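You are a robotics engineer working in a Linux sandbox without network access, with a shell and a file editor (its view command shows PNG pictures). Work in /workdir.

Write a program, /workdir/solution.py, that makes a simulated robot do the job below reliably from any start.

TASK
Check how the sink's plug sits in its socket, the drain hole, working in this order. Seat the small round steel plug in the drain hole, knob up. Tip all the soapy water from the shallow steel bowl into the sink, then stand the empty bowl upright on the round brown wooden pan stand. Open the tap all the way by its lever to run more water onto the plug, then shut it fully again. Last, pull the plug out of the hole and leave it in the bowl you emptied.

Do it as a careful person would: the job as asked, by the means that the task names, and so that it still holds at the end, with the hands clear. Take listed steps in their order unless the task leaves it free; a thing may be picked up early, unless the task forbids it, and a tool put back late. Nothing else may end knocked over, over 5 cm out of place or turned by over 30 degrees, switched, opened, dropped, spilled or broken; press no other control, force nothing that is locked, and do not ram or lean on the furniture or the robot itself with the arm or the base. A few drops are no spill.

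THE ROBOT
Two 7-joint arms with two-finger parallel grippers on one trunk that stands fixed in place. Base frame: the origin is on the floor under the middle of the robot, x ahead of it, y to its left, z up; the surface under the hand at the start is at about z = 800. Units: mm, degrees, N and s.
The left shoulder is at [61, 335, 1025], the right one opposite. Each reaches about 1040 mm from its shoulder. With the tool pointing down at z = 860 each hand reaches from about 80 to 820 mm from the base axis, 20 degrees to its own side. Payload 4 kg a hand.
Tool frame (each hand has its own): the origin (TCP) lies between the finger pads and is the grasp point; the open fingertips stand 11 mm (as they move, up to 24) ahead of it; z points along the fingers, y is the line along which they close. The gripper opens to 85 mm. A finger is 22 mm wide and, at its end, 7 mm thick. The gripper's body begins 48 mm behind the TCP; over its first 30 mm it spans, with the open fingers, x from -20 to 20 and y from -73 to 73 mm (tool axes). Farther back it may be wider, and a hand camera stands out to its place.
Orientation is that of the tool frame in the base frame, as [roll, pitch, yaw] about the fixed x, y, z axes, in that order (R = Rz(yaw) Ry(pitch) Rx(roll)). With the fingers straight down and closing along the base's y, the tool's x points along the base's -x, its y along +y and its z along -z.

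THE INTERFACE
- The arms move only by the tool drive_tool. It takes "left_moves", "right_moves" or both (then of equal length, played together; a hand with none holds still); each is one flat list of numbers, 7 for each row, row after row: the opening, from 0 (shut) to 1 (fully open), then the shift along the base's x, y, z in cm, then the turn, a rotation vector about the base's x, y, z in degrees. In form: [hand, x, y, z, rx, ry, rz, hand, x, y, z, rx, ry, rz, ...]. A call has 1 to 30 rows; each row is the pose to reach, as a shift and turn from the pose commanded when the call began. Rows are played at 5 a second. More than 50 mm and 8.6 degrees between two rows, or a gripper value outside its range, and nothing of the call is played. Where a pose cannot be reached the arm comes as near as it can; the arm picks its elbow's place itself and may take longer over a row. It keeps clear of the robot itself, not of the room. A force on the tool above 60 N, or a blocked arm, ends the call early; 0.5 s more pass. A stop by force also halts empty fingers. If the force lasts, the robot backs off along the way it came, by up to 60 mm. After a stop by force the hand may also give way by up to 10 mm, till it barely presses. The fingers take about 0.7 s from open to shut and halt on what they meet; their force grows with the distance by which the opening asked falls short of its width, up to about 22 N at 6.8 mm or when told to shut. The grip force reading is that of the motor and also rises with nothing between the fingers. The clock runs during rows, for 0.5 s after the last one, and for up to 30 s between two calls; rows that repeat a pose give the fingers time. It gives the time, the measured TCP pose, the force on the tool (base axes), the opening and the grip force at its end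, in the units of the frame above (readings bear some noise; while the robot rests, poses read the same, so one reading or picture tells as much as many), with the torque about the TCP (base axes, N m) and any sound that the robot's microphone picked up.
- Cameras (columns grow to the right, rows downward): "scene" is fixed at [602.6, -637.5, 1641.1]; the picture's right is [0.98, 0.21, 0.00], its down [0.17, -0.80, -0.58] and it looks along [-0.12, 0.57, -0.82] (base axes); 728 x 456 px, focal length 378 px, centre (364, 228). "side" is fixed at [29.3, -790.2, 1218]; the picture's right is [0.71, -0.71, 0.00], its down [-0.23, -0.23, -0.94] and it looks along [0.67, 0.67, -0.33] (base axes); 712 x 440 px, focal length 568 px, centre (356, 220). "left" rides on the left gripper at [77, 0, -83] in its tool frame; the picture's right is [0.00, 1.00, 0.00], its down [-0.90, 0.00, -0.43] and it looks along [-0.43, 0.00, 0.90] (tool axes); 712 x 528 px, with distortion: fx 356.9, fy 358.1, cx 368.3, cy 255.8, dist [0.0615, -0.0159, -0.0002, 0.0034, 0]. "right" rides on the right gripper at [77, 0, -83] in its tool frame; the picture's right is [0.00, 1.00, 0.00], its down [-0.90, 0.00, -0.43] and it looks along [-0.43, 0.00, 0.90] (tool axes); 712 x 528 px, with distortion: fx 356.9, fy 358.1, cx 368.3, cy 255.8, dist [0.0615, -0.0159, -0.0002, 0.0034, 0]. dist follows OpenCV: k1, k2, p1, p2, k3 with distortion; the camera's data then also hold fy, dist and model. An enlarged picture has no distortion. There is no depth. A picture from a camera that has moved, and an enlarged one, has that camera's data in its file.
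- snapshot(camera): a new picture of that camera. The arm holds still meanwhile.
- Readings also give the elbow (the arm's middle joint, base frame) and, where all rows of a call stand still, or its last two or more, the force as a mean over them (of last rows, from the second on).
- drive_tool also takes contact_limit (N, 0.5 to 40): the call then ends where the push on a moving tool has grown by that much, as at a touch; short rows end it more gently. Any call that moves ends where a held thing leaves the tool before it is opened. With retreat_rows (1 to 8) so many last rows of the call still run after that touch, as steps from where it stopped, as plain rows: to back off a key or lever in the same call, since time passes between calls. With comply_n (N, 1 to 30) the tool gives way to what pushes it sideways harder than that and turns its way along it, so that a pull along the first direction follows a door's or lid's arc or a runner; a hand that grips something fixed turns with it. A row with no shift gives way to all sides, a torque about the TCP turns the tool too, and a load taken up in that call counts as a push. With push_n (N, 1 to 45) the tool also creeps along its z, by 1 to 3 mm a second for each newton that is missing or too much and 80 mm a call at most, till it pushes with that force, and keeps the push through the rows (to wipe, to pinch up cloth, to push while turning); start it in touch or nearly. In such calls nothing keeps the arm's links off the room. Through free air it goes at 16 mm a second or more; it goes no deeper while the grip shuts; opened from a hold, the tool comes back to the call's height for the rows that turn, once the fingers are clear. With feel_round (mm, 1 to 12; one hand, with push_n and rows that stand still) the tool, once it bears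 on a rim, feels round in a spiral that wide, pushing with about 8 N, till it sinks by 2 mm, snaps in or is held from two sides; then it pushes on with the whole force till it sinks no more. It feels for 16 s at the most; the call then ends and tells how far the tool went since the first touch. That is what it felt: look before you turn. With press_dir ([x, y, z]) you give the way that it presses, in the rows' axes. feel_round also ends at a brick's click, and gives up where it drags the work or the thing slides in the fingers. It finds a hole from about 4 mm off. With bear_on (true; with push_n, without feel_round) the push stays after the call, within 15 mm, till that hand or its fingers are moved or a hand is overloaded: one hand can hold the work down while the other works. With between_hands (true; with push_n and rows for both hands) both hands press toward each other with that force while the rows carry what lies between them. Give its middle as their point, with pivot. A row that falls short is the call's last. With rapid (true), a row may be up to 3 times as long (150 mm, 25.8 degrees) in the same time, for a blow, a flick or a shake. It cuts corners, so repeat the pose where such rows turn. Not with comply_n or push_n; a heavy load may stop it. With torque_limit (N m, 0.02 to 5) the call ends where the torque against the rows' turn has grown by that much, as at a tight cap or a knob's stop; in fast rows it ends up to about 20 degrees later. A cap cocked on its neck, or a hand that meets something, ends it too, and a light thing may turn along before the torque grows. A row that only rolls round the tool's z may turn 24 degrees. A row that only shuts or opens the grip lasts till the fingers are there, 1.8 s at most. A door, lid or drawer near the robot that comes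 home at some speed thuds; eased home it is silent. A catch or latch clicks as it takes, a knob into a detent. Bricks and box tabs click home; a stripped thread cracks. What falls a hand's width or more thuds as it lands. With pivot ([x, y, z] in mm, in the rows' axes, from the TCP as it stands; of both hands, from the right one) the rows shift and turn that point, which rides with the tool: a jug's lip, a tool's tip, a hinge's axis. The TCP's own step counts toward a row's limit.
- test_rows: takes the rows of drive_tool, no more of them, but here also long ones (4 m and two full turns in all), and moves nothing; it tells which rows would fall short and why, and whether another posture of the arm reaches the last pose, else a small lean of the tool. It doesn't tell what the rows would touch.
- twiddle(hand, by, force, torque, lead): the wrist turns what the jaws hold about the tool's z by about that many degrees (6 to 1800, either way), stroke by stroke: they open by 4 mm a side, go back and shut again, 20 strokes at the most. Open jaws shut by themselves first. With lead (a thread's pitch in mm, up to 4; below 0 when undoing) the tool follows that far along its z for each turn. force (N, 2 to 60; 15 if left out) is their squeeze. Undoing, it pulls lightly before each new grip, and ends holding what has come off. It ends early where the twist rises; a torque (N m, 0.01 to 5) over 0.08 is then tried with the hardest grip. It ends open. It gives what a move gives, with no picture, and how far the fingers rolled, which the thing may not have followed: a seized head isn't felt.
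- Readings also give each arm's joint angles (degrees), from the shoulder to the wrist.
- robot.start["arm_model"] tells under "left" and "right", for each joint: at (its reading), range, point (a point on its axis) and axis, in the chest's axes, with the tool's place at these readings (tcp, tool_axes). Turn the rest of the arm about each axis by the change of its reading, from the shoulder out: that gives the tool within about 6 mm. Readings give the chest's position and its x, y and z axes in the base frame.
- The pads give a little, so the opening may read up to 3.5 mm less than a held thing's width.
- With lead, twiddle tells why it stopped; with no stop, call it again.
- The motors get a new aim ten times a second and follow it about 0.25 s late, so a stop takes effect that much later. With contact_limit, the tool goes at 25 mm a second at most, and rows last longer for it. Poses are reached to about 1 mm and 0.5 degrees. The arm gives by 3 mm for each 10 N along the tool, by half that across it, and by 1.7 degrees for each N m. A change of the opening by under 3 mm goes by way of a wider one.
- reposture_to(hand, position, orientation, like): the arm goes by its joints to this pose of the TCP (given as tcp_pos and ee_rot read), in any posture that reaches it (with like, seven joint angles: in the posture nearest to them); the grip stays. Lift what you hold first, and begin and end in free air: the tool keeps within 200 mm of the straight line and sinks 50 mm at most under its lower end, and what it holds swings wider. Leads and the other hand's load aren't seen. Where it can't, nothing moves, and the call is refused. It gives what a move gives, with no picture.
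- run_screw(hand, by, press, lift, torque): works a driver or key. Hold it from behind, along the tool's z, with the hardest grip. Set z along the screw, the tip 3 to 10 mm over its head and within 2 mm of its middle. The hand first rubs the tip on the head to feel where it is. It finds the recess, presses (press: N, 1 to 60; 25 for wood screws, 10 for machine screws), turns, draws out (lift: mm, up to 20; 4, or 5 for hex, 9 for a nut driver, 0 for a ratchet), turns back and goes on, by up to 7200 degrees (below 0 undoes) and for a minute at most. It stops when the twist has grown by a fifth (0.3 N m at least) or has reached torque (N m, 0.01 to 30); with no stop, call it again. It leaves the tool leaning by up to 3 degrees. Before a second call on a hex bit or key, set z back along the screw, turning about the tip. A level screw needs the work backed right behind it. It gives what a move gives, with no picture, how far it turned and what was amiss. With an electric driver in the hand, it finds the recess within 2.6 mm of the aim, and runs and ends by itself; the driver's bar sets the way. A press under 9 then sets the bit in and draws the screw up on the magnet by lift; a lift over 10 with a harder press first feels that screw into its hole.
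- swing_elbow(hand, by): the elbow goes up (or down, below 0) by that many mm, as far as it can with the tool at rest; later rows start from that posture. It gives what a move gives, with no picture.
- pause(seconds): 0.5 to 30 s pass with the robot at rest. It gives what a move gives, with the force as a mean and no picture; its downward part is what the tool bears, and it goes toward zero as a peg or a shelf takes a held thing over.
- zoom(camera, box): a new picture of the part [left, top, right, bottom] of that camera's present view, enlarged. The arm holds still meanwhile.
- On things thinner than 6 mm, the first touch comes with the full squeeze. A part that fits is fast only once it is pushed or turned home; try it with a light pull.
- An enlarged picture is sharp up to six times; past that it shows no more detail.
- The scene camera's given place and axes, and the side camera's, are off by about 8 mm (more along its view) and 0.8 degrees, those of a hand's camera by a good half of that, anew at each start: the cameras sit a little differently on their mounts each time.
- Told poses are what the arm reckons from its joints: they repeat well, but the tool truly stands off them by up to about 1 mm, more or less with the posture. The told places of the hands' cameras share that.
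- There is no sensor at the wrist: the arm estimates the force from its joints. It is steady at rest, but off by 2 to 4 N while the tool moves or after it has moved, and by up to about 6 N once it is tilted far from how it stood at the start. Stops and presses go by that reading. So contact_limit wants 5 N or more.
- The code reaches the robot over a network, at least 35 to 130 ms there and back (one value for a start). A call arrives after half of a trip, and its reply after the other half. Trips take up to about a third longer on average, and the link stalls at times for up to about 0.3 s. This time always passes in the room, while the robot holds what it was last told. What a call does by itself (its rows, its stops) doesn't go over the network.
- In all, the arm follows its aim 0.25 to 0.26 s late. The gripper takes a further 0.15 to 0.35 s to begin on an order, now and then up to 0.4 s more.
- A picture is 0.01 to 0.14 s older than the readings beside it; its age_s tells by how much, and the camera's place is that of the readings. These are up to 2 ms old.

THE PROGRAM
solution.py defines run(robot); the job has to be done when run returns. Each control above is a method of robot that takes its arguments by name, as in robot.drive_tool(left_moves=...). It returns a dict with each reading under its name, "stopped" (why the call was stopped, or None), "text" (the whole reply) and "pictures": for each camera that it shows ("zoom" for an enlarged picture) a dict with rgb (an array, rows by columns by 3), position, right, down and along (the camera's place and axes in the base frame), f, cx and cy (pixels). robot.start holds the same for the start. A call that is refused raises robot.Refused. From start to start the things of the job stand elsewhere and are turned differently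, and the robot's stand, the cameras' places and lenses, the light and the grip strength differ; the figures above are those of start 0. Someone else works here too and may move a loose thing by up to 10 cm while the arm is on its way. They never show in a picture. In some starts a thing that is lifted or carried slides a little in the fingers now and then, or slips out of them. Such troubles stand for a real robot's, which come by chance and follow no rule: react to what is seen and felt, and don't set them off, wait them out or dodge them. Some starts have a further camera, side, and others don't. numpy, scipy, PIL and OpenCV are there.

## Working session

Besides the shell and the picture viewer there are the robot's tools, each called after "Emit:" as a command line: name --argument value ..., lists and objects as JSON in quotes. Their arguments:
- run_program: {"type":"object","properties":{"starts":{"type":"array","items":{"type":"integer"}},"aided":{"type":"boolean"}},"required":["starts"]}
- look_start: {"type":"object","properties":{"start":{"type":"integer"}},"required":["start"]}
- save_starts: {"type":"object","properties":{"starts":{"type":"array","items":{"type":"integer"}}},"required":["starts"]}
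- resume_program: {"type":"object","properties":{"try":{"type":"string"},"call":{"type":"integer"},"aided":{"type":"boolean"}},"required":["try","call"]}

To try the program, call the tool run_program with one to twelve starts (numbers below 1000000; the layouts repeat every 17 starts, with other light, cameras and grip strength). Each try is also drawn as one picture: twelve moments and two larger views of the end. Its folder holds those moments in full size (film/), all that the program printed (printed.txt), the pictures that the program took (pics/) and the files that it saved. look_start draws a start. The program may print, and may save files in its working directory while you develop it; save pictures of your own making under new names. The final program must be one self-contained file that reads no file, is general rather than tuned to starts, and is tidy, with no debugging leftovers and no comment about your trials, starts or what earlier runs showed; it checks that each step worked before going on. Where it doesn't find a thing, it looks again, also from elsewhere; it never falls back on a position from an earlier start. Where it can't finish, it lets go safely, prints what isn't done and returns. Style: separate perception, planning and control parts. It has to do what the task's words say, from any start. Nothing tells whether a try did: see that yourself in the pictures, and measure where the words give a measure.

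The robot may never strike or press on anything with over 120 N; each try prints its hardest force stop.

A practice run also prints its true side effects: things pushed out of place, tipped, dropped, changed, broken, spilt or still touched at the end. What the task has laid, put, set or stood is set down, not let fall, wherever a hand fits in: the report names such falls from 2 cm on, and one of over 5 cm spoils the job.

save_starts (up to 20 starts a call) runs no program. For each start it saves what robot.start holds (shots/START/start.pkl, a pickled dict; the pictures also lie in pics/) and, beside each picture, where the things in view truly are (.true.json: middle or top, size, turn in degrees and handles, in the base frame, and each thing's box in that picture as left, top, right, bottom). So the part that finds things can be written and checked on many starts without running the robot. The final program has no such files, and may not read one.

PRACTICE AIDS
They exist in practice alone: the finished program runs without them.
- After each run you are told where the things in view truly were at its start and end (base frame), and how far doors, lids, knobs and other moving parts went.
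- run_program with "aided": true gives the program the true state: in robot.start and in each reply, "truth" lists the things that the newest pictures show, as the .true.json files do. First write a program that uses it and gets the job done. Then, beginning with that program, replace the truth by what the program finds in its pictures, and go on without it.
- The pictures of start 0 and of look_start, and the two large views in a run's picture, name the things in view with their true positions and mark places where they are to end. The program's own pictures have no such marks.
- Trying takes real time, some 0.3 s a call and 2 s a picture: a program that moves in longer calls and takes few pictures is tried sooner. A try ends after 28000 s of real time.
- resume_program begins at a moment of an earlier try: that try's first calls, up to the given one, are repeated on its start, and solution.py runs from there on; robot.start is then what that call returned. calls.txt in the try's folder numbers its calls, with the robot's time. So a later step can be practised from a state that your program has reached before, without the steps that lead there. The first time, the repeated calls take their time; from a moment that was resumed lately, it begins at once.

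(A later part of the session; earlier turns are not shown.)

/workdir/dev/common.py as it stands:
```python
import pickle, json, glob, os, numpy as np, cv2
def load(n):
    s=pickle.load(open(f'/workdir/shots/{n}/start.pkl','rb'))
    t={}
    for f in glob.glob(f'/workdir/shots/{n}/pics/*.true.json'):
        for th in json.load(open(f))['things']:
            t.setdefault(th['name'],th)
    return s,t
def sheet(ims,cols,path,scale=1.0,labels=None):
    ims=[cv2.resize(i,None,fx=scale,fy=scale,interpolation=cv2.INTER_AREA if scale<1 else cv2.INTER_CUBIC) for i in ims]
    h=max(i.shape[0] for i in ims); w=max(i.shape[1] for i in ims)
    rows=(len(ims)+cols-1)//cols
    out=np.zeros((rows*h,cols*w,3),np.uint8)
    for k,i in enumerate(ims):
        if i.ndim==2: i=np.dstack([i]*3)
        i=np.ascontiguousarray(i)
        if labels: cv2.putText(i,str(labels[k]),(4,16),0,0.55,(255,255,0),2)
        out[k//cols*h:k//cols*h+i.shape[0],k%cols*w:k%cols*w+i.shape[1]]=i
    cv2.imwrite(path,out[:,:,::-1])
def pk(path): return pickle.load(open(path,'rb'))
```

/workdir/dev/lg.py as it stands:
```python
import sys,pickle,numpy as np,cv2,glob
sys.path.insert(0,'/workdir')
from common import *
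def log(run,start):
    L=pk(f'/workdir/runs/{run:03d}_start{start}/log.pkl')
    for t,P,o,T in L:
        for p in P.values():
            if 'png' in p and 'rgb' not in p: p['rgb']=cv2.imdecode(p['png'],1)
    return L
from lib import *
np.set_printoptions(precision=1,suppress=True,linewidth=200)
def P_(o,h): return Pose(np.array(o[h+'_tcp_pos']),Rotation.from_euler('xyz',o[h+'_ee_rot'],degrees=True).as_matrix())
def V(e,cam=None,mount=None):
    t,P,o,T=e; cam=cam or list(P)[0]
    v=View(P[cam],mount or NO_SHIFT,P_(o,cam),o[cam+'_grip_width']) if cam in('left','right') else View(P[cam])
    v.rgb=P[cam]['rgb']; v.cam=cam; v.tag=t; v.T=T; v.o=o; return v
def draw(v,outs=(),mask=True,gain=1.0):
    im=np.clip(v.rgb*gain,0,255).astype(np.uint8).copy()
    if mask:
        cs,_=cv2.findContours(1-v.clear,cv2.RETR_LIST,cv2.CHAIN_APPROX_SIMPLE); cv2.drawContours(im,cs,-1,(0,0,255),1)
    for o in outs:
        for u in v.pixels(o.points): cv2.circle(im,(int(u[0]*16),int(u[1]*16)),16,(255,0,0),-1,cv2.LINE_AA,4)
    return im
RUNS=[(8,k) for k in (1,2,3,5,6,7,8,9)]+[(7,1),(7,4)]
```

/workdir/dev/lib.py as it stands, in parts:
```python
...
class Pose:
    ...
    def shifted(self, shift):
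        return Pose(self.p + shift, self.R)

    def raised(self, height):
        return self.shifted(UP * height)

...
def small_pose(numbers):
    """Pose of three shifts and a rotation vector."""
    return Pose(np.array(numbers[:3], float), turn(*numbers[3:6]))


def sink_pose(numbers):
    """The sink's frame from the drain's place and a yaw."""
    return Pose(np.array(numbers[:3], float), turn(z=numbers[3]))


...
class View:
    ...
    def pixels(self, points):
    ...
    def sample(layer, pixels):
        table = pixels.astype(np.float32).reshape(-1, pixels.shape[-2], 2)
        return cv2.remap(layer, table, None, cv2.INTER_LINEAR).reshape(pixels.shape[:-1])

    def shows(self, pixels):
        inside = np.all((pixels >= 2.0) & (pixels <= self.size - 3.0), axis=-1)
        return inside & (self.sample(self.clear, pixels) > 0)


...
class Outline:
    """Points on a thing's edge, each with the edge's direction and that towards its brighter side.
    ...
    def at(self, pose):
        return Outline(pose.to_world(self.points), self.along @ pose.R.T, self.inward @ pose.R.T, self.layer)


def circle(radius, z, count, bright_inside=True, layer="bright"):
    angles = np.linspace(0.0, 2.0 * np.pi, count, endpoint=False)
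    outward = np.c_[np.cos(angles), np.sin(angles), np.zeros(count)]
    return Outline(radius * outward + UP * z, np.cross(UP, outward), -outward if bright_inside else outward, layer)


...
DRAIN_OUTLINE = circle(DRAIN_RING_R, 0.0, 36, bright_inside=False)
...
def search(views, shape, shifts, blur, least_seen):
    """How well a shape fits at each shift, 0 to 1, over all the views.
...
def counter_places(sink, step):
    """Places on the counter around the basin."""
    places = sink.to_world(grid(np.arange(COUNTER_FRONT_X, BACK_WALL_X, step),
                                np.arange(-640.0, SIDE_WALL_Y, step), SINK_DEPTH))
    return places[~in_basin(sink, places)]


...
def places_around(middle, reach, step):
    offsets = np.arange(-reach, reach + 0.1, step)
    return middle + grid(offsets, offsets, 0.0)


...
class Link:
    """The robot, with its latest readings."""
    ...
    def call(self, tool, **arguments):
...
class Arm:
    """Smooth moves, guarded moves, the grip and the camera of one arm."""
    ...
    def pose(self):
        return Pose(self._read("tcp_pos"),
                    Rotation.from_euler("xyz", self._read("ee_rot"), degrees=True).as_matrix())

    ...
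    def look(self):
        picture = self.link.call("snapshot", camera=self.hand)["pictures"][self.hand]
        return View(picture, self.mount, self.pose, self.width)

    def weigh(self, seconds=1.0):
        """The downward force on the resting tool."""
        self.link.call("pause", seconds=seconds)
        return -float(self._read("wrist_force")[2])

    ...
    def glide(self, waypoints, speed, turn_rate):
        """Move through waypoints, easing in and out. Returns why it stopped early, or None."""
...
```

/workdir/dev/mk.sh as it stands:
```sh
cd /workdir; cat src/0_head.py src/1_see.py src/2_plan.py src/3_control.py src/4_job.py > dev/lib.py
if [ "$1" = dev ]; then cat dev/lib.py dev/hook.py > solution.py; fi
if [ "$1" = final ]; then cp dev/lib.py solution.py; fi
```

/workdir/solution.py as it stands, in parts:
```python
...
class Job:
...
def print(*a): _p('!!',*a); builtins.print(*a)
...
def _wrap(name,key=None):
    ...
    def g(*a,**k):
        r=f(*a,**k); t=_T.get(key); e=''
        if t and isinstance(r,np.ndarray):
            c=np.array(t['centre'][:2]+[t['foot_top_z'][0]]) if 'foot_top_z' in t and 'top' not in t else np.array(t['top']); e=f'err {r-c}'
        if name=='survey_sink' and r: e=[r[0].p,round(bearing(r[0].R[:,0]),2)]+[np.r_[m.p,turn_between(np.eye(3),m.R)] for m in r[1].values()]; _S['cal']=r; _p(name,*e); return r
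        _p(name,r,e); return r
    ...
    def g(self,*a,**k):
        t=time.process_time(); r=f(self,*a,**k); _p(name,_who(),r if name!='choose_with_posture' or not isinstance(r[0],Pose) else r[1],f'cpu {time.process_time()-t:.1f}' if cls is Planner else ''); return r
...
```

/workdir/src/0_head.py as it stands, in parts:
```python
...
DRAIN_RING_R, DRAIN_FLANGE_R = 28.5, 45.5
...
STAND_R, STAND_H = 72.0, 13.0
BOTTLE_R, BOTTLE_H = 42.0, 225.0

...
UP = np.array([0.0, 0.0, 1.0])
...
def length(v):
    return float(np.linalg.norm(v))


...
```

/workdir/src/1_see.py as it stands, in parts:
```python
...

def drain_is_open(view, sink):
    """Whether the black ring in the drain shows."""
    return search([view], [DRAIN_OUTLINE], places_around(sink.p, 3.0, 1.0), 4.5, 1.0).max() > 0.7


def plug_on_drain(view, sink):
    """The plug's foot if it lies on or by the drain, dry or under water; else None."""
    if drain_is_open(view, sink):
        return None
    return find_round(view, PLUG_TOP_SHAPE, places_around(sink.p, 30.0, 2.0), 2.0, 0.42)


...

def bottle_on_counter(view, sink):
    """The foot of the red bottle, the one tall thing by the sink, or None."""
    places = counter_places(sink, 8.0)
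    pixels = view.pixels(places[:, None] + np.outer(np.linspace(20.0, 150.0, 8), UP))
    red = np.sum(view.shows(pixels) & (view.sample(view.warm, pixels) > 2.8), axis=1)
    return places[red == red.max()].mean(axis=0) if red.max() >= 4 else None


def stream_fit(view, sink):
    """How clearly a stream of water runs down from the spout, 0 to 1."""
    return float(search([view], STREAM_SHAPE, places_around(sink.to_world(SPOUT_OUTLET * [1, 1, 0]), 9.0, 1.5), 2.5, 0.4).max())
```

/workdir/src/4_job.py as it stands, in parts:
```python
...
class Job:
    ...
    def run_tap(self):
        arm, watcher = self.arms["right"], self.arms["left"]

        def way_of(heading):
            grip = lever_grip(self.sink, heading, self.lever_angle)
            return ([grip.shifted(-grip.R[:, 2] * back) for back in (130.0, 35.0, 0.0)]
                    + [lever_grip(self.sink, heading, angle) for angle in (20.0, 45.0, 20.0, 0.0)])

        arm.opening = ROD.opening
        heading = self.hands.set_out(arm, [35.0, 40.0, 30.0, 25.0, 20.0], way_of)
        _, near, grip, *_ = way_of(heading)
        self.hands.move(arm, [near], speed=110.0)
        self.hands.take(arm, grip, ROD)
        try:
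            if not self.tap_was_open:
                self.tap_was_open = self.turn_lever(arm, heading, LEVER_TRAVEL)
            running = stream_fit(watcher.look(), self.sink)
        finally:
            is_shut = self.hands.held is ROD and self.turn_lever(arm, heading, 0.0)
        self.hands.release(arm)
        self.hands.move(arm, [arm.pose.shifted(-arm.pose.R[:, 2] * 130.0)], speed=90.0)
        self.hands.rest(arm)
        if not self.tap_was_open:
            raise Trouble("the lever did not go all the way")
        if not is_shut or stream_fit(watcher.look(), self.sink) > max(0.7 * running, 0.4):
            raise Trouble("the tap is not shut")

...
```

```bash
cd /workdir && cat > dev/e9.py <<'E'

def run(robot):
    np.set_printoptions(precision=1,suppress=True,linewidth=200)
    link=Link(robot); arm=Arm(link,'left'); arm.opening=0.0
    def rep(tag):
        o=link.call('snapshot',camera='left')
        th=[t for t in o['truth'] if t['name']=='plug']
        if not th: print(tag,'unseen'); return
        th=th[0]; c=np.array(th['centre'],float)
        print(tag,round(o['clock'],1),'tcp',arm.pose.p,'w',arm.width,o['left_finger_force'],'plug',c,'rel',c-arm.pose.p,{k:v for k,v in th.items() if k in('foot_top_z','tilt','size')})
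    rep('gripped'); g=arm.pose
    arm.glide([g.raised(30)],50,30); rep('lifted')
    for k in range(3): arm.weigh(1.0); rep('wait')
    for k in range(6):
        s=arm.glide([g.raised(30).shifted(np.array([20,-60.0,0])*((k+1)%2))],100,30); rep('moved '+str(s)[:20])
        if arm.width<10: break
E
cat dev/lib.py dev/e9.py > solution.py
```

```text
(no output)
```

Emit:
resume_program --try "013_start2" --call 46 --aided true

```text
start 2: the program crashed; ended at 90 s after 1 calls; force stops 0; side effects: sink sink drain1 plug is still touched; picture: runs/014_start2/film.png
truly, at the start (base frame, mm): plug middle [445.0, 420.0, 813.0], turned -86.0 degrees; kitchen sink plug hole top [623.0, 0.0, 630.0], turned -90.0 degrees; steel bowl of soapy water middle [528.0, -359.0, 829.0], turned -102.0 degrees; sink bowl middle [594.0, 0.0, 642.0], turned -90.0 degrees; wooden pan stand middle [825.0, -363.0, 807.0], turned -169.0 degrees; tap lever middle [828.0, -60.0, 872.0], turned to 0.0 degrees (shut 0.0, open 40.0); tap spout middle [750.0, 0.0, 1072.0], turned to 0.0 degrees (shut 0.0, open 60.0)
truly, at the end (base frame, mm): plug middle [445.0, 420.0, 813.0], turned -86.0 degrees; kitchen sink plug hole top [623.0, 0.0, 630.0], turned -90.0 degrees; steel bowl of soapy water middle [528.0, -359.0, 829.0], turned -102.0 degrees; sink bowl middle [594.0, 0.0, 642.0], turned -90.0 degrees; wooden pan stand middle [825.0, -363.0, 807.0], turned -169.0 degrees; tap lever middle [828.0, -60.0, 872.0], turned to 0.0 degrees (shut 0.0, open 40.0); washing-up liquid middle [780.0, 435.0, 912.0], turned -90.0 degrees; tap spout middle [750.0, 0.0, 1072.0], turned to 0.0 degrees (shut 0.0, open 60.0)
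truly, parts that move: tap lever turns from 0 (shut) to 40 (open) degrees: 0 at the start, 0 to 0 on the way, 0 at the end; tap spout turns from 0 (shut) to 60 (open) degrees: 0 at the start, 0 to 0 on the way, 0 at the end
Traceback (most recent call last):
  File "solution.py", line 1405, in run
    rep('gripped'); g=arm.pose
    ~~~^^^^^^^^^^^
  File "solution.py", line 1404, in rep
    print(tag,round(o['clock'],1),'tcp',arm.pose.p,'w',arm.width,o['left_finger_force'],'plug',c,'rel',c-arm.pose.p,{k:v for k,v in th.items() if k in('foot_top_z','tilt','size')})
                    ~^^^^^^^^^
KeyError: 'clock'
```

```bash
cd /workdir && sed -i "s/round(o\['clock'\],1)/round(link.readings['clock'],1)/; s/o\['left_finger_force'\]/link.readings['left_finger_force']/" dev/e9.py && cat dev/lib.py dev/e9.py > solution.py
```

```text
(no output)
```

Emit:
resume_program --try "013_start2" --call 46 --aided true

```text
start 2: the program ran to its end; ended at 107 s after 21 calls; force stops 0; side effects: sink sink drain1 plug is still touched; picture: runs/015_start2/film.png
truly, at the start (base frame, mm): plug middle [445.0, 420.0, 813.0], turned -86.0 degrees; kitchen sink plug hole top [623.0, 0.0, 630.0], turned -90.0 degrees; steel bowl of soapy water middle [528.0, -359.0, 829.0], turned -102.0 degrees; sink bowl middle [594.0, 0.0, 642.0], turned -90.0 degrees; wooden pan stand middle [825.0, -363.0, 807.0], turned -169.0 degrees; tap lever middle [828.0, -60.0, 872.0], turned to 0.0 degrees (shut 0.0, open 40.0); tap spout middle [750.0, 0.0, 1072.0], turned to 0.0 degrees (shut 0.0, open 60.0)
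truly, at the end (base frame, mm): plug middle [445.0, 420.0, 844.0], turned -81.0 degrees; kitchen sink plug hole top [623.0, 0.0, 630.0], turned -90.0 degrees; steel bowl of soapy water middle [528.0, -359.0, 829.0], turned -102.0 degrees; sink bowl middle [594.0, 0.0, 642.0], turned -90.0 degrees; wooden pan stand middle [825.0, -363.0, 807.0], turned -169.0 degrees; tap lever middle [828.0, -60.0, 872.0], turned to 0.0 degrees (shut 0.0, open 40.0); washing-up liquid middle [780.0, 435.0, 912.0], turned -90.0 degrees; tap spout middle [750.0, 0.0, 1072.0], turned to 0.0 degrees (shut 0.0, open 60.0)
truly, parts that move: tap lever turns from 0 (shut) to 40 (open) degrees: 0 at the start, 0 to 0 on the way, 0 at the end; tap spout turns from 0 (shut) to 60 (open) degrees: 0 at the start, 0 to 0 on the way, 0 at the end
gripped 89.7 tcp [441.8 414.2 838.3] w 20.7 34.6 plug [445. 420. 813.] rel [  3.2   5.8 -25.3] {'size': [68.0, 68.0, 27.0], 'tilt': 0, 'foot_top_z': [800.0, 827.0]}
lifted 91.5 tcp [442.2 413.9 868.2] w 20.5 35.1 plug [445. 419. 843.] rel [  2.8   5.1 -25.2] {'size': [68.0, 68.0, 27.0], 'tilt': 0, 'foot_top_z': [830.0, 857.0]}
wait 93.1 tcp [442.1 413.9 868. ] w 20.5 34.8 plug [445. 419. 843.] rel [  2.9   5.1 -25. ] {'size': [68.0, 68.0, 27.0], 'tilt': 0, 'foot_top_z': [830.0, 857.0]}
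wait 94.7 tcp [442.1 413.9 868. ] w 20.5 34.8 plug [445. 419. 843.] rel [  2.9   5.1 -25. ] {'size': [68.0, 68.0, 27.0], 'tilt': 0, 'foot_top_z': [830.0, 857.0]}
wait 96.3 tcp [442.1 413.9 868. ] w 20.5 34.5 plug [445. 419. 843.] rel [  2.9   5.1 -25. ] {'size': [68.0, 68.0, 27.0], 'tilt': 0, 'foot_top_z': [830.0, 857.0]}
moved None 98.2 tcp [462.2 354.1 868.4] w 20.5 35.1 plug [465. 359. 844.] rel [  2.8   4.9 -24.4] {'size': [68.0, 68.0, 27.0], 'tilt': 0, 'foot_top_z': [830.0, 857.0]}
moved None 100.0 tcp [441.9 414.6 868.4] w 20.5 34.9 plug [445. 420. 844.] rel [  3.1   5.4 -24.4] {'size': [68.0, 68.0, 27.0], 'tilt': 0, 'foot_top_z': [830.0, 857.0]}
moved None 101.8 tcp [461.5 353.7 867.9] w 20.5 34.3 plug [464. 359. 843.] rel [  2.5   5.3 -24.9] {'size': [68.0, 68.0, 27.0], 'tilt': 0, 'foot_top_z': [830.0, 857.0]}
moved None 103.7 tcp [441.7 414.1 868.9] w 20.5 34.6 plug [444. 419. 844.] rel [  2.3   4.9 -24.9] {'size': [68.0, 68.0, 27.0], 'tilt': 0, 'foot_top_z': [830.0, 858.0]}
moved None 105.5 tcp [462.3 354.1 867.4] w 20.5 35.1 plug [465. 359. 843.] rel [  2.7   4.9 -24.4] {'size': [68.0, 68.0, 27.0], 'tilt': 0, 'foot_top_z': [829.0, 857.0]}
moved None 107.3 tcp [441.9 414.9 868.7] w 20.5 34.4 plug [445. 420. 844.] rel [  3.1   5.1 -24.7] {'size': [68.0, 68.0, 27.0], 'tilt': 0, 'foot_top_z': [830.0, 858.0]}
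```

```bash
cd /workdir/dev && cat > t_dr.py <<'E'
from lg import *
def cal(run,start):
    s,m=pk(f'/workdir/runs/{run:03d}_start{start}/cal.pkl'); return sink_pose(s),{h:small_pose(x) for h,x in m.items()}
def views(run,start):
    L=log(run,start); sink,M=cal(run,start)
    return sink,[V(e,None,M[list(e[1])[0]]) for e in L[1:]]
if __name__=='__main__':
    sink,vs=views(13,2); ims=[];lab=[]
    for k,v in enumerate(vs):
        d=length(v.camera.p-sink.p); u=v.pixels(sink.p)
        if d<420 and v.shows(u[None])[0]:
            r=int(70*357/d); x,y=u.astype(int); im=cv2.copyMakeBorder(v.rgb,200,200,200,200,0)[y+200-r:y+200+r,x+200-r:x+200+r]
            sc=search([v],[DRAIN_OUTLINE],places_around(sink.p,3,1),4.5,1.0).max()
            ims.append(cv2.resize(im,(240,240))); lab.append(f'{k} {d:.0f} {sc:.2f}')
    sheet(ims,5,'../view/a.png',1,lab)
E
python t_dr.py
```

```text
(no output)
```

View /workdir/view/a.png

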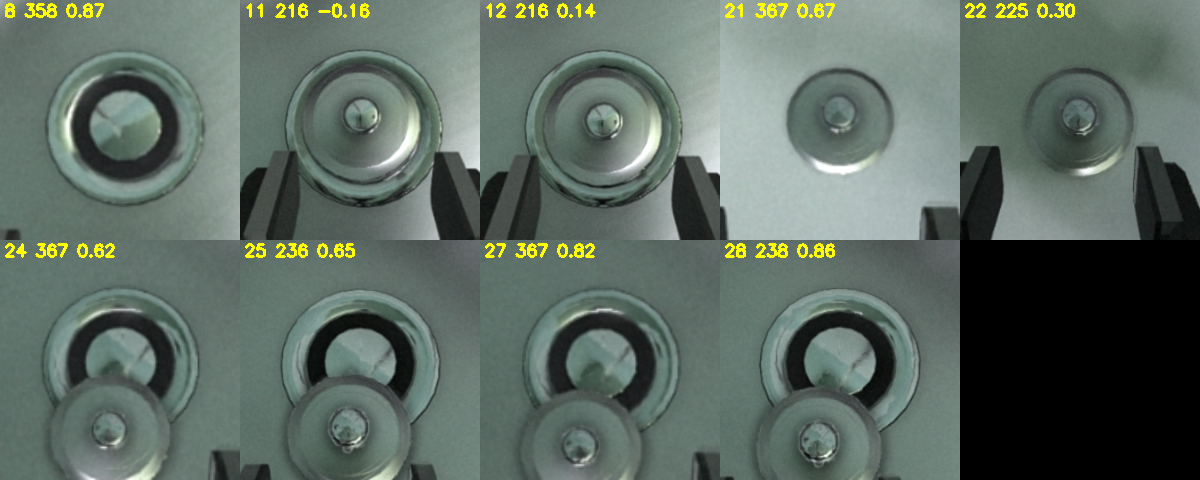

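```bash
cd /workdir/dev && python - <<'E'
from t_dr import *
C=pk('cal.pkl'); print(type(C),list(C)[:3], list(C.values())[0])
L=log(8,1); print([e[0] for e in L])
E
cat t_seat.py | head -12
```

```text
<class 'dict'> [(8, 1), (8, 2), (8, 3)] (Pose(p=array([573.8,  -0.2, 632.3]), R=array([[ 1., -0.,  0.],
       [ 0.,  1.,  0.],
       [ 0.,  0.,  1.]])), {'left': Pose(p=array([ 5. , -0.6, -1.5]), R=array([[ 1.,  0.,  0.],
       [-0.,  1.,  0.],
       [-0., -0.,  1.]])), 'right': Pose(p=array([-0.3, -0.2,  4.5]), R=array([[ 1., -0., -0.],
       [ 0.,  1.,  0.],
       [ 0., -0.,  1.]]))})
['start', 'survey', 'survey', 'calib', 'calib', 'plug_hover', 'plug_near', 'plug_at', 'plug_shut', 'plug_lift', 'plug_carry0', 'plug_carry1', 'plug_carry2', 'plug_low', 'plug_seat', 'seated_near', 'seated', 'watch', 'survey2', 'trouble']
from lg import *
cal=pk('cal.pkl')
def ref(v,o,p,reaches):
    x,s=fit_outlines(lambda xy:[(v,o.at(small_pose([*xy,p[2],0,0,0])))],p[:2],[20,20],reaches); return np.r_[x,p[2]],s[0]
cases=[((8,2),e) for e in log(9,2) if e[0]=='far']+[(k,e) for k in RUNS for e in log(*k) if e[0] in('seated',)]
for kr,fr in((10.5,45.5),):
  for k,e in cases:
    sink,M=cal[k]; v=V(e,'left',M['left']); T=e[3]['plug']; c=np.array(T['centre'][:2]+[630.]); D=np.round(sink.p/[50,100,630])*0+[[573,623,673,723][np.argmin(np.abs(np.array([573,623,673,723])-sink.p[0]))],0,630]
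    f=find_round([v],(KNOB_OUTLINE,circle(27,9,36,layer='lines')),places_around(sink.p,30,2),2.)[0]
    kn,s1=ref(v,circle(kr,22,36,bright_inside=False),f[1],(4,2.5,1.5))
    fl,s2=ref(v,circle(fr,0,60,bright_inside=False),sink.p,(5,3,1.5))
    print(k,e[0],'true',(c-D)[:2],'vote',(f[1]-c)[:2],round(f[0],2),'knob',(kn-c)[:2],s1,'flange',(fl-D)[:2],s2,'err',((kn-fl)-(c-D))[:2])
```

```bash
cd /workdir/dev && cat > t_dr2.py <<'E'
from t_dr import *
C=pk('cal.pkl')
def share(v,sink,thr):
    px=[v.pixels(circle(r,0,36).at(sink).points) for r in (23.5,56)]
    ring,floor=(v.sample(v.bright,p) for p in px); ok=v.shows(px[0])
    d=np.median(floor[v.shows(px[1])])-ring[ok]
    return np.percentile(d,[25,50,75,90]),ok.sum()
for k in RUNS:
    sink,M=C[k]
    for e in log(*k):
        if e[0] in('calib','seated_near','seated','plug2_hover','plug2_near','pull_hover','pull_near'):
            for cam in e[1]:
                if cam in M:
                    v=V(e,cam,M[cam])
                    if v.shows(v.pixels(sink.p)[None])[0] and length(v.camera.p-sink.p)<560 and k[1] in(2,3,5,8): p,n=share(v,sink,0); print(k,e[0],cam,np.round(p*100),n)
print(set(e[0] for e in log(8,2)))
sink,vs=views(13,2)
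for k in (8,11,12,21,22,24,25,27,28): p,n=share(vs[k],sink,0); print(k,np.round(p*100),n)
E
python t_dr2.py
```

```text
(8, 2) calib left [ 70. 100. 109. 114.] 36
(8, 2) calib right [100. 103. 108. 110.] 36
(8, 2) seated_near left [-31.  -2.  21.  40.] 36
(8, 2) seated left [-17.  -7.   2.  18.] 36
(8, 3) calib right [83. 90. 92. 93.] 36
(8, 3) seated_near left [-23.  -6.  20.  37.] 36
(8, 3) seated left [-18.  -9.  -0.  12.] 36
(8, 5) calib left [106. 112. 118. 120.] 36
(8, 5) calib right [ 92. 103. 112. 120.] 36
(8, 5) seated_near left [-21.  -6.  23.  41.] 36
(8, 5) seated left [-13.  -9.   2.  18.] 36
(8, 8) calib left [ 99. 104. 106. 110.] 36
(8, 8) calib right [ 76.  91. 100. 105.] 36
(8, 8) seated_near left [-21.  -1.  20.  29.] 36
(8, 8) seated left [-21.  -9.   7.  12.] 36
{'survey5', 'plug_lift', 'plug_seat', 'bowl_hover', 'bowl_at', 'calib', 'bowl_near', 'bowl_lift', 'wet_near', 'survey2', 'in_bowl_low', 'lever_open', 'plug_carry1', 'lever_shut', 'over_stand_w', 'wet_shut', 'wet_carry0', 'tap_off', 'plug_carry2', 'in_bowl', 'survey', 'plug_at', 'plug_low', 'bowl_carry_w', 'bowl_carry', 'done', 'plug_hover', 'plug_shut', 'lever38', 'tap_on', 'seated_near', 'over_stand', 'watch', 'poured', 'tap_off2', 'poured_w', 'lever_far', 'bowl_low', 'pour1', 'bowl_down', 'bowl_shut', 'lever0', 'survey3', 'plug_carry0', 'start', 'over_stand_s', 'lever_closed', 'wet_carry1', 'over_bowl', 'lever_done', 'wet_carry2', 'plug_near', 'bowl_stood', 'pour2', 'to_stand', 'survey4', 'wet_far', 'seated', 'lever_at'}
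8 [ 81.  99. 103. 105.] 36
11 [-18.  -5.   7.  24.] 36
12 [-16.  -7.   5.  24.] 36
21 [29. 32. 41. 42.] 36
22 [-1.  5. 15. 35.] 36
24 [ 32. 103. 109. 113.] 36
25 [ 36. 143. 150. 158.] 36
27 [102. 107. 110. 113.] 36
28 [125. 132. 140. 153.] 36
```

```bash
cd /workdir/dev && sed -i "s/e\[0\] in('calib','seated_near','seated','plug2_hover','plug2_near','pull_hover','pull_near')/e[0] in('wet_far','wet_near')/; s/ and k\[1\] in(2,3,5,8)//; /^print(set/,\$d" t_dr2.py && python t_dr2.py | awk '{printf "%s | ", $0} NR%3==0{print ""}'; cat > t_bot.py <<'E'
from t_dr import *
C=pk('cal.pkl')
def bot(view,sink,lo,hi,thr):
    places = counter_places(sink, 8.0)
    pixels = view.pixels(places[:, None] + np.outer(np.linspace(lo, hi, 12), UP))
    red = np.sum(view.shows(pixels) & (view.sample(view.warm, pixels) > thr), axis=1)
    return places[red == red.max()].mean(axis=0), red.max()
ims=[]
for k in RUNS:
    sink,M=C[k]; L=log(*k); e=[e for e in L if e[0]=='survey' and 'left' in e[1]][0]; v=V(e,'left',M['left'])
    T=[e[3]['washing-up liquid'] for e in L if 'washing-up liquid' in e[3]]
    if not T: continue
    c=np.array(T[0]['centre'][:2]+[800]); print(k,c,*[(bot(v,sink,*a)[0]-c)[:2] for a in((20,150,2.8),(20,190,2.8),(30,200,2.8),(40,200,2.0))],bot(v,sink,20,190,2.8)[1])
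    im=draw(v,[Outline(c+np.outer(np.arange(0,226,25),UP),None,None)]); ims.append(im[:264,:356])
sheet(ims[:4],4,'../view/a.png',0.9)
E
python t_bot.py
```

```text
(8, 2) wet_far right [32. 34. 40. 41.] 36 | (8, 2) wet_near right [26. 39. 46. 47.] 36 | (8, 3) wet_far right [30. 35. 42. 44.] 36 | 
(8, 3) wet_near right [26. 40. 46. 52.] 36 | (8, 6) wet_far right [35. 39. 43. 46.] 36 | (8, 6) wet_near right [26. 34. 42. 48.] 36 | 
(8, 7) wet_far right [24. 30. 35. 37.] 36 | (8, 7) wet_near right [ 8. 19. 30. 33.] 36 | (8, 8) wet_far right [13. 26. 32. 34.] 36 | 
(8, 8) wet_near right [ 9. 18. 29. 33.] 36 | (7, 4) wet_far right [15. 17. 18. 20.] 36 | (7, 4) wet_near right [14. 17. 20. 23.] 36 | 
(8, 1) [730. 442. 800.] [-23.7 -38. ] [-19.7 -42. ] [-27.7 -46. ] [-41.1 -28.7] 9
(8, 2) [780. 435. 800.] [-26.3 -38.8] [-23.7 -40.2] [-22.3 -42.8] [-38.9 -24.5] 8
(8, 3) [825. 390. 800.] [  0.5 -17.5] [-14.2 -29.5] [-16.3 -31.1] [-19.6 -33.5] 10
(8, 5) [770. 390. 800.] [-27.9 -35.9] [-48.4 -27.9] [-47.9 -38.5] [-51.  -29.6] 4
(8, 6) [758. 390. 800.] [  1.6 -17.7] [-17.9 -38.2] [-15.2 -30.3] [-20.5 -32.9] 12
(8, 7) [748. 390. 800.] [-10.9 -39. ] [-20.9 -36.9] [-24.9 -36.9] [-34.9 -38.9] 10
(8, 8) [752. 390. 800.] [  6.3 -20.8] [-12. -39.] [-16. -39.] [-28. -39.] 12
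(8, 9) [711. 390. 800.] [  3.8 -19.4] [-13.4 -29.7] [-18.7 -35. ] [-21.4 -35. ] 11
(7, 1) [730. 442. 800.] [-23.7 -38. ] [-19.7 -42. ] [-27.7 -46. ] [-41.1 -28.7] 9
(7, 4) [909. 390. 800.] [-28.8 -16.1] [-38.  -23.4] [-31.9 -40.1] [-57.7 -33.2] 5
```

View /workdir/view/a.png

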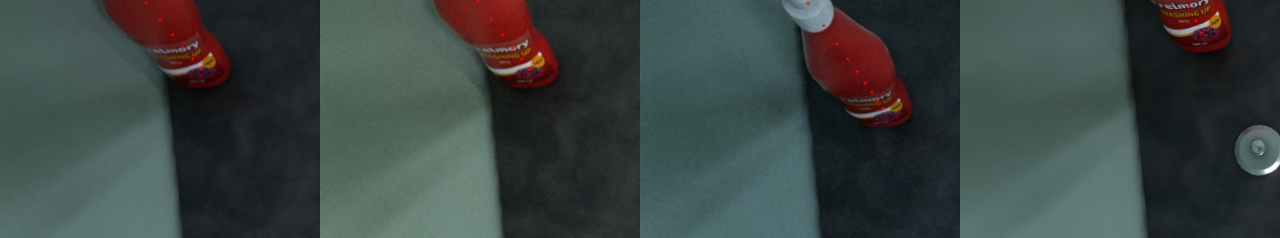

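```bash
cd /workdir && python - <<'E'
s=open('src/1_see.py').read()
a=s.index('def bottle_on_counter'); b=s.index('def stream_fit')
s=s[:a]+'''def bottle_on_counter(view, sink):
    """The foot of the red bottle, the one tall thing by the sink, or None.

    Seen from above, it covers the counter from its foot outwards.
    """
    places = counter_places(sink, 5.0)
    pixels = view.pixels(places[:, None])
    red = places[(view.shows(pixels) & (view.sample(view.warm, pixels) > 2.8))[:, 0]]
    if len(red) < 40:
        return None
    away = (red - view.camera.p) * [1, 1, 0]
    ranges = np.linalg.norm(away, axis=1)
    front = ranges < np.sort(ranges)[10] + 20.0
    return red[front].mean(axis=0) + 12.0 * away[front].mean(axis=0) / ranges[front].mean()


'''+s[b:]
a=s.index('def drain_is_open'); b=s.index('def plug_on_drain')
s=s[:a]+'''def drain_is_open(view, sink):
    """Whether a good part of the black ring in the drain shows."""
    ring, floor = (view.pixels(circle(radius, 0.0, 36).at(sink).points)
                   for radius in (DRAIN_RING_R - 5.0, DRAIN_FLANGE_R + 10.0))
    if min(view.shows(ring).sum(), view.shows(floor).sum()) < 12:
        return False
    darkness = np.median(view.sample(view.bright, floor)[view.shows(floor)]) - view.sample(view.bright, ring)
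    return np.mean(darkness[view.shows(ring)] > 0.68) > 0.3


'''+s[b:]
open('src/1_see.py','w').write(s)
E
sh dev/mk.sh; cd dev; cat > t_bot.py <<'E'
from t_dr import *
C=pk('cal.pkl')
for k in RUNS:
    sink,M=C[k]; L=log(*k); r=[]
    T=[e[3]['washing-up liquid'] for e in L if 'washing-up liquid' in e[3]]
    c=np.array(T[0]['centre'][:2]+[800])
    for e in L:
        if e[0].startswith('survey'):
            for cam in e[1]:
                if cam in M:
                    b=bottle_on_counter(V(e,cam,M[cam]),sink); r.append(cam[0]+('-' if b is None else str((b-c)[:2])))
    print(k,c,*r)
E
python t_bot.py
```

```text
(8, 1) [730. 442. 800.] l[  2.4 -13.6] r- r-
(8, 2) [780. 435. 800.] l[  2.9 -12.7] r- r- r- r- r-
(8, 3) [825. 390. 800.] l[  3.8 -17.7] r- r- r- r- r-
(8, 5) [770. 390. 800.] l[-0.8 -8.8] r- r-
(8, 6) [758. 390. 800.] l[  2.9 -16.2] r- r- r- r- r-
(8, 7) [748. 390. 800.] l[  4.  -14.7] r- r- r- r- r-
(8, 8) [752. 390. 800.] l[  8.8 -19.2] r- r- r- r- r-
(8, 9) [711. 390. 800.] l[  2.8 -16. ] r- r-
(7, 1) [730. 442. 800.] l[  2.4 -13.6] r- r-
(7, 4) [909. 390. 800.] l[ 1.8 -9.1] r- r- r- r- r-
```

```bash
cd /workdir && sed -i 's/ + 12.0 \* away\[front\]/ + 20.0 * away[front]/' src/1_see.py && sed -i 's/BOTTLE_R, BOTTLE_H = 42.0/BOTTLE_R, BOTTLE_H = 46.0/' src/0_head.py && sed -i 's/max(0.7 \* running, 0.4)/max(0.6 * running, 0.3)/' src/4_job.py && sh dev/mk.sh dev
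```

```text
(no output)
```

Emit:
run_program --starts '[1,4,5,9,11,12]' --aided true

```text
start 1: the program ran to its end; ended at 312 s after 145 calls; force stops 0; side effects: none; picture: runs/016_start1/film.png
truly, at the start (base frame, mm): plug middle [295.0, 402.0, 813.0], turned -4.0 degrees; kitchen sink plug hole top [573.0, 0.0, 630.0], turned -90.0 degrees; steel bowl of soapy water middle [331.0, -368.0, 829.0], turned 125.0 degrees; sink bowl middle [544.0, 0.0, 642.0], turned -90.0 degrees; wooden pan stand middle [684.0, -406.0, 807.0], turned 11.0 degrees; tap lever middle [778.0, -60.0, 872.0], turned to 0.0 degrees (shut 0.0, open 40.0); tap spout middle [700.0, 0.0, 1072.0], turned to 0.0 degrees (shut 0.0, open 60.0)
truly, at the end (base frame, mm): plug middle [689.0, -403.0, 830.0], turned 174.0 degrees; kitchen sink plug hole top [573.0, 0.0, 630.0], turned -90.0 degrees; steel bowl of soapy water middle [687.0, -402.0, 842.0], turned 39.0 degrees; sink bowl middle [544.0, 0.0, 642.0], turned -90.0 degrees; wooden pan stand middle [684.0, -406.0, 806.0], turned 11.0 degrees; tap lever middle [778.0, -60.0, 872.0], turned to -0.0 degrees (shut 0.0, open 40.0); tap spout middle [700.0, 0.0, 1072.0], turned to -0.0 degrees (shut 0.0, open 60.0); washing-up liquid middle [730.0, 442.0, 912.0], turned -90.0 degrees
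truly, parts that move: tap lever turns from 0 (shut) to 40 (open) degrees: 0 at the start, 0 to 40 on the way, -0 at the end; tap spout turns from 0 (shut) to 60 (open) degrees: 0 at the start, 0 to 0 on the way, -0 at the end; kitchen scale tare button slides from 0 (shut) to 2 (open) mm: -0 at the start, -0 to -0 on the way, -0 at the end; dial turns from 0 (shut) to 355 (open) degrees: 0 at the start, 0 to 0 on the way, 0 at the end
The job is done.

start 4: the program ran to its end; ended at 397 s after 191 calls; force stops 0; side effects: none; picture: runs/016_start4/film.png
truly, at the start (base frame, mm): plug middle [523.0, 457.0, 813.0], turned -101.0 degrees; kitchen sink plug hole top [723.0, 0.0, 630.0], turned -90.0 degrees; steel bowl of soapy water middle [609.0, -400.0, 829.0], turned -93.0 degrees; sink bowl middle [694.0, 0.0, 642.0], turned -90.0 degrees; wooden pan stand middle [867.0, -385.0, 807.0], turned -69.0 degrees; tap lever middle [928.0, -60.0, 872.0], turned to 0.0 degrees (shut 0.0, open 40.0); tap spout middle [850.0, 0.0, 1072.0], turned to 0.0 degrees (shut 0.0, open 60.0)
truly, at the end (base frame, mm): plug middle [867.0, -381.0, 830.0], turned 158.0 degrees; kitchen sink plug hole top [723.0, 0.0, 630.0], turned -90.0 degrees; steel bowl of soapy water middle [866.0, -382.0, 842.0], turned -149.0 degrees; sink bowl middle [694.0, 0.0, 642.0], turned -90.0 degrees; wooden pan stand middle [867.0, -385.0, 807.0], turned -69.0 degrees; tap lever middle [928.0, -60.0, 872.0], turned to 0.0 degrees (shut 0.0, open 40.0); tap spout middle [850.0, 0.0, 1072.0], turned to -0.0 degrees (shut 0.0, open 60.0); washing-up liquid middle [909.0, 390.0, 912.0], turned -90.0 degrees
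truly, parts that move: tap lever turns from 0 (shut) to 40 (open) degrees: 0 at the start, 0 to 40 on the way, 0 at the end; tap spout turns from 0 (shut) to 60 (open) degrees: 0 at the start, 0 to 0 on the way, -0 at the end; kitchen scale tare button slides from 0 (shut) to 2 (open) mm: -0 at the start, -0 to -0 on the way, -0 at the end; dial turns from 0 (shut) to 355 (open) degrees: 0 at the start, 0 to 0 on the way, 0 at the end
Trouble in the step 'seat the plug in the drain': the plug does not come to sit in the middle of the drain
The job is done.

start 5: the program ran to its end; ended at 290 s after 136 calls; force stops 0; side effects: none; picture: runs/016_start5/film.png
truly, at the start (base frame, mm): plug middle [610.0, 327.0, 813.0], turned 8.0 degrees; kitchen sink plug hole top [573.0, 0.0, 630.0], turned -90.0 degrees; steel bowl of soapy water middle [352.0, -386.0, 829.0], turned -168.0 degrees; sink bowl middle [544.0, 0.0, 642.0], turned -90.0 degrees; wooden pan stand middle [742.0, -361.0, 807.0], turned -115.0 degrees; tap lever middle [778.0, -60.0, 872.0], turned to 0.0 degrees (shut 0.0, open 40.0); tap spout middle [700.0, 0.0, 1072.0], turned to 0.0 degrees (shut 0.0, open 60.0)
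truly, at the end (base frame, mm): plug middle [740.0, -360.0, 830.0], turned -42.0 degrees; kitchen sink plug hole top [573.0, 0.0, 630.0], turned -90.0 degrees; steel bowl of soapy water middle [741.0, -359.0, 842.0], turned 109.0 degrees; sink bowl middle [544.0, 0.0, 642.0], turned -90.0 degrees; wooden pan stand middle [742.0, -361.0, 807.0], turned -115.0 degrees; tap lever middle [778.0, -60.0, 872.0], turned to -0.0 degrees (shut 0.0, open 40.0); tap spout middle [700.0, 0.0, 1072.0], turned to -0.0 degrees (shut 0.0, open 60.0); washing-up liquid middle [770.0, 390.0, 912.0], turned -90.0 degrees
truly, parts that move: tap lever turns from 0 (shut) to 40 (open) degrees: 0 at the start, 0 to 40 on the way, -0 at the end; tap spout turns from 0 (shut) to 60 (open) degrees: 0 at the start, 0 to 0 on the way, -0 at the end; kitchen scale tare button slides from 0 (shut) to 2 (open) mm: -0 at the start, -0 to -0 on the way, -0 at the end; dial turns from 0 (shut) to 355 (open) degrees: 0 at the start, 0 to 0 on the way, 0 at the end
The job is done.

start 9: the program ran to its end; ended at 342 s after 188 calls; force stops 0; side effects: spilled 4 ml or g; suds bowl was dropped, not set down; picture: runs/016_start9/film.png
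truly, at the start (base frame, mm): plug middle [457.0, 386.0, 813.0], turned -2.0 degrees; kitchen sink plug hole top [623.0, 0.0, 630.0], turned -90.0 degrees; steel bowl of soapy water middle [391.0, -397.0, 829.0], turned -100.0 degrees; sink bowl middle [594.0, 0.0, 642.0], turned -90.0 degrees; wooden pan stand middle [679.0, -416.0, 807.0], turned -25.0 degrees; tap lever middle [828.0, -60.0, 872.0], turned to 0.0 degrees (shut 0.0, open 40.0); tap spout middle [750.0, 0.0, 1072.0], turned to 0.0 degrees (shut 0.0, open 60.0); kitchen scale middle [470.0, -630.0, 809.0], turned -90.0 degrees; washing-up liquid middle [711.0, 390.0, 912.0], turned -90.0 degrees; kitchen scale tare button middle [384.0, -685.0, 819.0], slid to -0.0 (shut 0.0, open 2.0)
truly, at the end (base frame, mm): plug middle [625.0, -1.0, 643.0], turned -176.0 degrees; kitchen sink plug hole top [623.0, 0.0, 630.0], turned -90.0 degrees; steel bowl of soapy water middle [514.0, -115.0, 659.0], turned -109.0 degrees; sink bowl middle [594.0, 0.0, 642.0], turned -90.0 degrees; wooden pan stand middle [679.0, -416.0, 807.0], turned -25.0 degrees; tap lever middle [828.0, -60.0, 872.0], turned to 0.0 degrees (shut 0.0, open 40.0); washing-up liquid middle [711.0, 390.0, 912.0], turned -90.0 degrees; tap spout middle [750.0, 0.0, 1072.0], turned to -0.0 degrees (shut 0.0, open 60.0)
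truly, parts that move: tap lever turns from 0 (shut) to 40 (open) degrees: 0 at the start, 0 to 0 on the way, 0 at the end; tap spout turns from 0 (shut) to 60 (open) degrees: 0 at the start, 0 to 0 on the way, -0 at the end; kitchen scale tare button slides from 0 (shut) to 2 (open) mm: -0 at the start, -0 to -0 on the way, -0 at the end; left sink cupboard door turns from 0 (shut) to 94 (open) degrees: 0 at the start, 0 to 0 on the way, 0 at the end; dial turns from 0 (shut) to 355 (open) degrees: 0 at the start, 0 to 0 on the way, 0 at the end
Trouble in the step 'seat the plug in the drain': the plug slipped out of the fingers
Trouble in the step 'seat the plug in the drain': the plug slipped out of the fingers
Trouble in the step 'tip the bowl out and stand it on the pan stand': the bowl slipped out of the fingers
Trouble in the step 'tip the bowl out and stand it on the pan stand': the bowl is nowhere to be seen
Trouble in the step 'tip the bowl out and stand it on the pan stand': the bowl is nowhere to be seen
Trouble in the step 'tip the bowl out and stand it on the pan stand': the bowl is nowhere to be seen
Trouble in the step 'tip the bowl out and stand it on the pan stand': the bowl is nowhere to be seen
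Not done: tip the bowl out and stand it on the pan stand; open the tap fully and shut it again; pull the plug and leave it in the bowl

start 11: the program ran to its end; ended at 415 s after 195 calls; force stops 0; side effects: none; picture: runs/016_start11/film.png
truly, at the start (base frame, mm): plug middle [587.0, 414.0, 813.0], turned -164.0 degrees; kitchen sink plug hole top [573.0, 0.0, 630.0], turned -90.0 degrees; steel bowl of soapy water middle [389.0, -348.0, 829.0], turned 68.0 degrees; sink bowl middle [544.0, 0.0, 642.0], turned -90.0 degrees; wooden pan stand middle [686.0, -397.0, 807.0], turned 82.0 degrees; tap lever middle [778.0, -60.0, 872.0], turned to 0.0 degrees (shut 0.0, open 40.0); tap spout middle [700.0, 0.0, 1072.0], turned to 0.0 degrees (shut 0.0, open 60.0); kitchen scale middle [420.0, -630.0, 809.0], turned -90.0 degrees; sponge middle [625.0, -610.0, 816.0]
truly, at the end (base frame, mm): plug middle [689.0, -392.0, 830.0], turned 116.0 degrees; kitchen sink plug hole top [573.0, 0.0, 630.0], turned -90.0 degrees; steel bowl of soapy water middle [690.0, -392.0, 842.0], turned -13.0 degrees; sink bowl middle [544.0, 0.0, 642.0], turned -90.0 degrees; wooden pan stand middle [686.0, -397.0, 806.0], turned 82.0 degrees; tap lever middle [778.0, -60.0, 872.0], turned to -0.0 degrees (shut 0.0, open 40.0); tap spout middle [700.0, 0.0, 1072.0], turned to 0.0 degrees (shut 0.0, open 60.0); washing-up liquid middle [821.0, 390.0, 912.0], turned -90.0 degrees
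truly, parts that move: tap lever turns from 0 (shut) to 40 (open) degrees: 0 at the start, 0 to 40 on the way, -0 at the end; tap spout turns from 0 (shut) to 60 (open) degrees: 0 at the start, 0 to 0 on the way, 0 at the end; kitchen scale tare button slides from 0 (shut) to 2 (open) mm: -0 at the start, -0 to -0 on the way, -0 at the end; dial turns from 0 (shut) to 355 (open) degrees: 0 at the start, 0 to 0 on the way, 0 at the end
Trouble in the step 'seat the plug in the drain': the plug slipped out of the fingers
Trouble in the step 'pull the plug and leave it in the bowl': the plug slipped out of the fingers
The job is done.

start 12: the program ran to its end; ended at 284 s after 133 calls; force stops 0; side effects: none; picture: runs/016_start12/film.png
truly, at the start (base frame, mm): plug middle [508.0, 304.0, 813.0], turned -12.0 degrees; kitchen sink plug hole top [623.0, 0.0, 630.0], turned -90.0 degrees; steel bowl of soapy water middle [441.0, -362.0, 829.0], turned 9.0 degrees; sink bowl middle [594.0, 0.0, 642.0], turned -90.0 degrees; wooden pan stand middle [682.0, -425.0, 807.0], turned 7.0 degrees; tap lever middle [828.0, -60.0, 872.0], turned to 0.0 degrees (shut 0.0, open 40.0); tap spout middle [750.0, 0.0, 1072.0], turned to 0.0 degrees (shut 0.0, open 60.0); kitchen scale middle [470.0, -630.0, 809.0], turned -90.0 degrees; sponge middle [675.0, -610.0, 816.0]; kitchen scale tare button middle [384.0, -685.0, 819.0], slid to -0.0 (shut 0.0, open 2.0)
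truly, at the end (base frame, mm): plug middle [681.0, -423.0, 830.0], turned -52.0 degrees; kitchen sink plug hole top [623.0, 0.0, 630.0], turned -90.0 degrees; steel bowl of soapy water middle [682.0, -423.0, 842.0], turned -60.0 degrees; sink bowl middle [594.0, 0.0, 642.0], turned -90.0 degrees; wooden pan stand middle [682.0, -425.0, 806.0], turned 7.0 degrees; tap lever middle [828.0, -60.0, 872.0], turned to -0.0 degrees (shut 0.0, open 40.0); tap spout middle [750.0, 0.0, 1072.0], turned to 0.0 degrees (shut 0.0, open 60.0); washing-up liquid middle [830.0, 390.0, 912.0], turned -90.0 degrees
truly, parts that move: tap lever turns from 0 (shut) to 40 (open) degrees: 0 at the start, 0 to 40 on the way, -0 at the end; tap spout turns from 0 (shut) to 60 (open) degrees: 0 at the start, 0 to 0 on the way, 0 at the end; kitchen scale tare button slides from 0 (shut) to 2 (open) mm: -0 at the start, -0 to -0 on the way, -0 at the end; dial turns from 0 (shut) to 355 (open) degrees: 0 at the start, 0 to 0 on the way, 0 at the end
The job is done.
```

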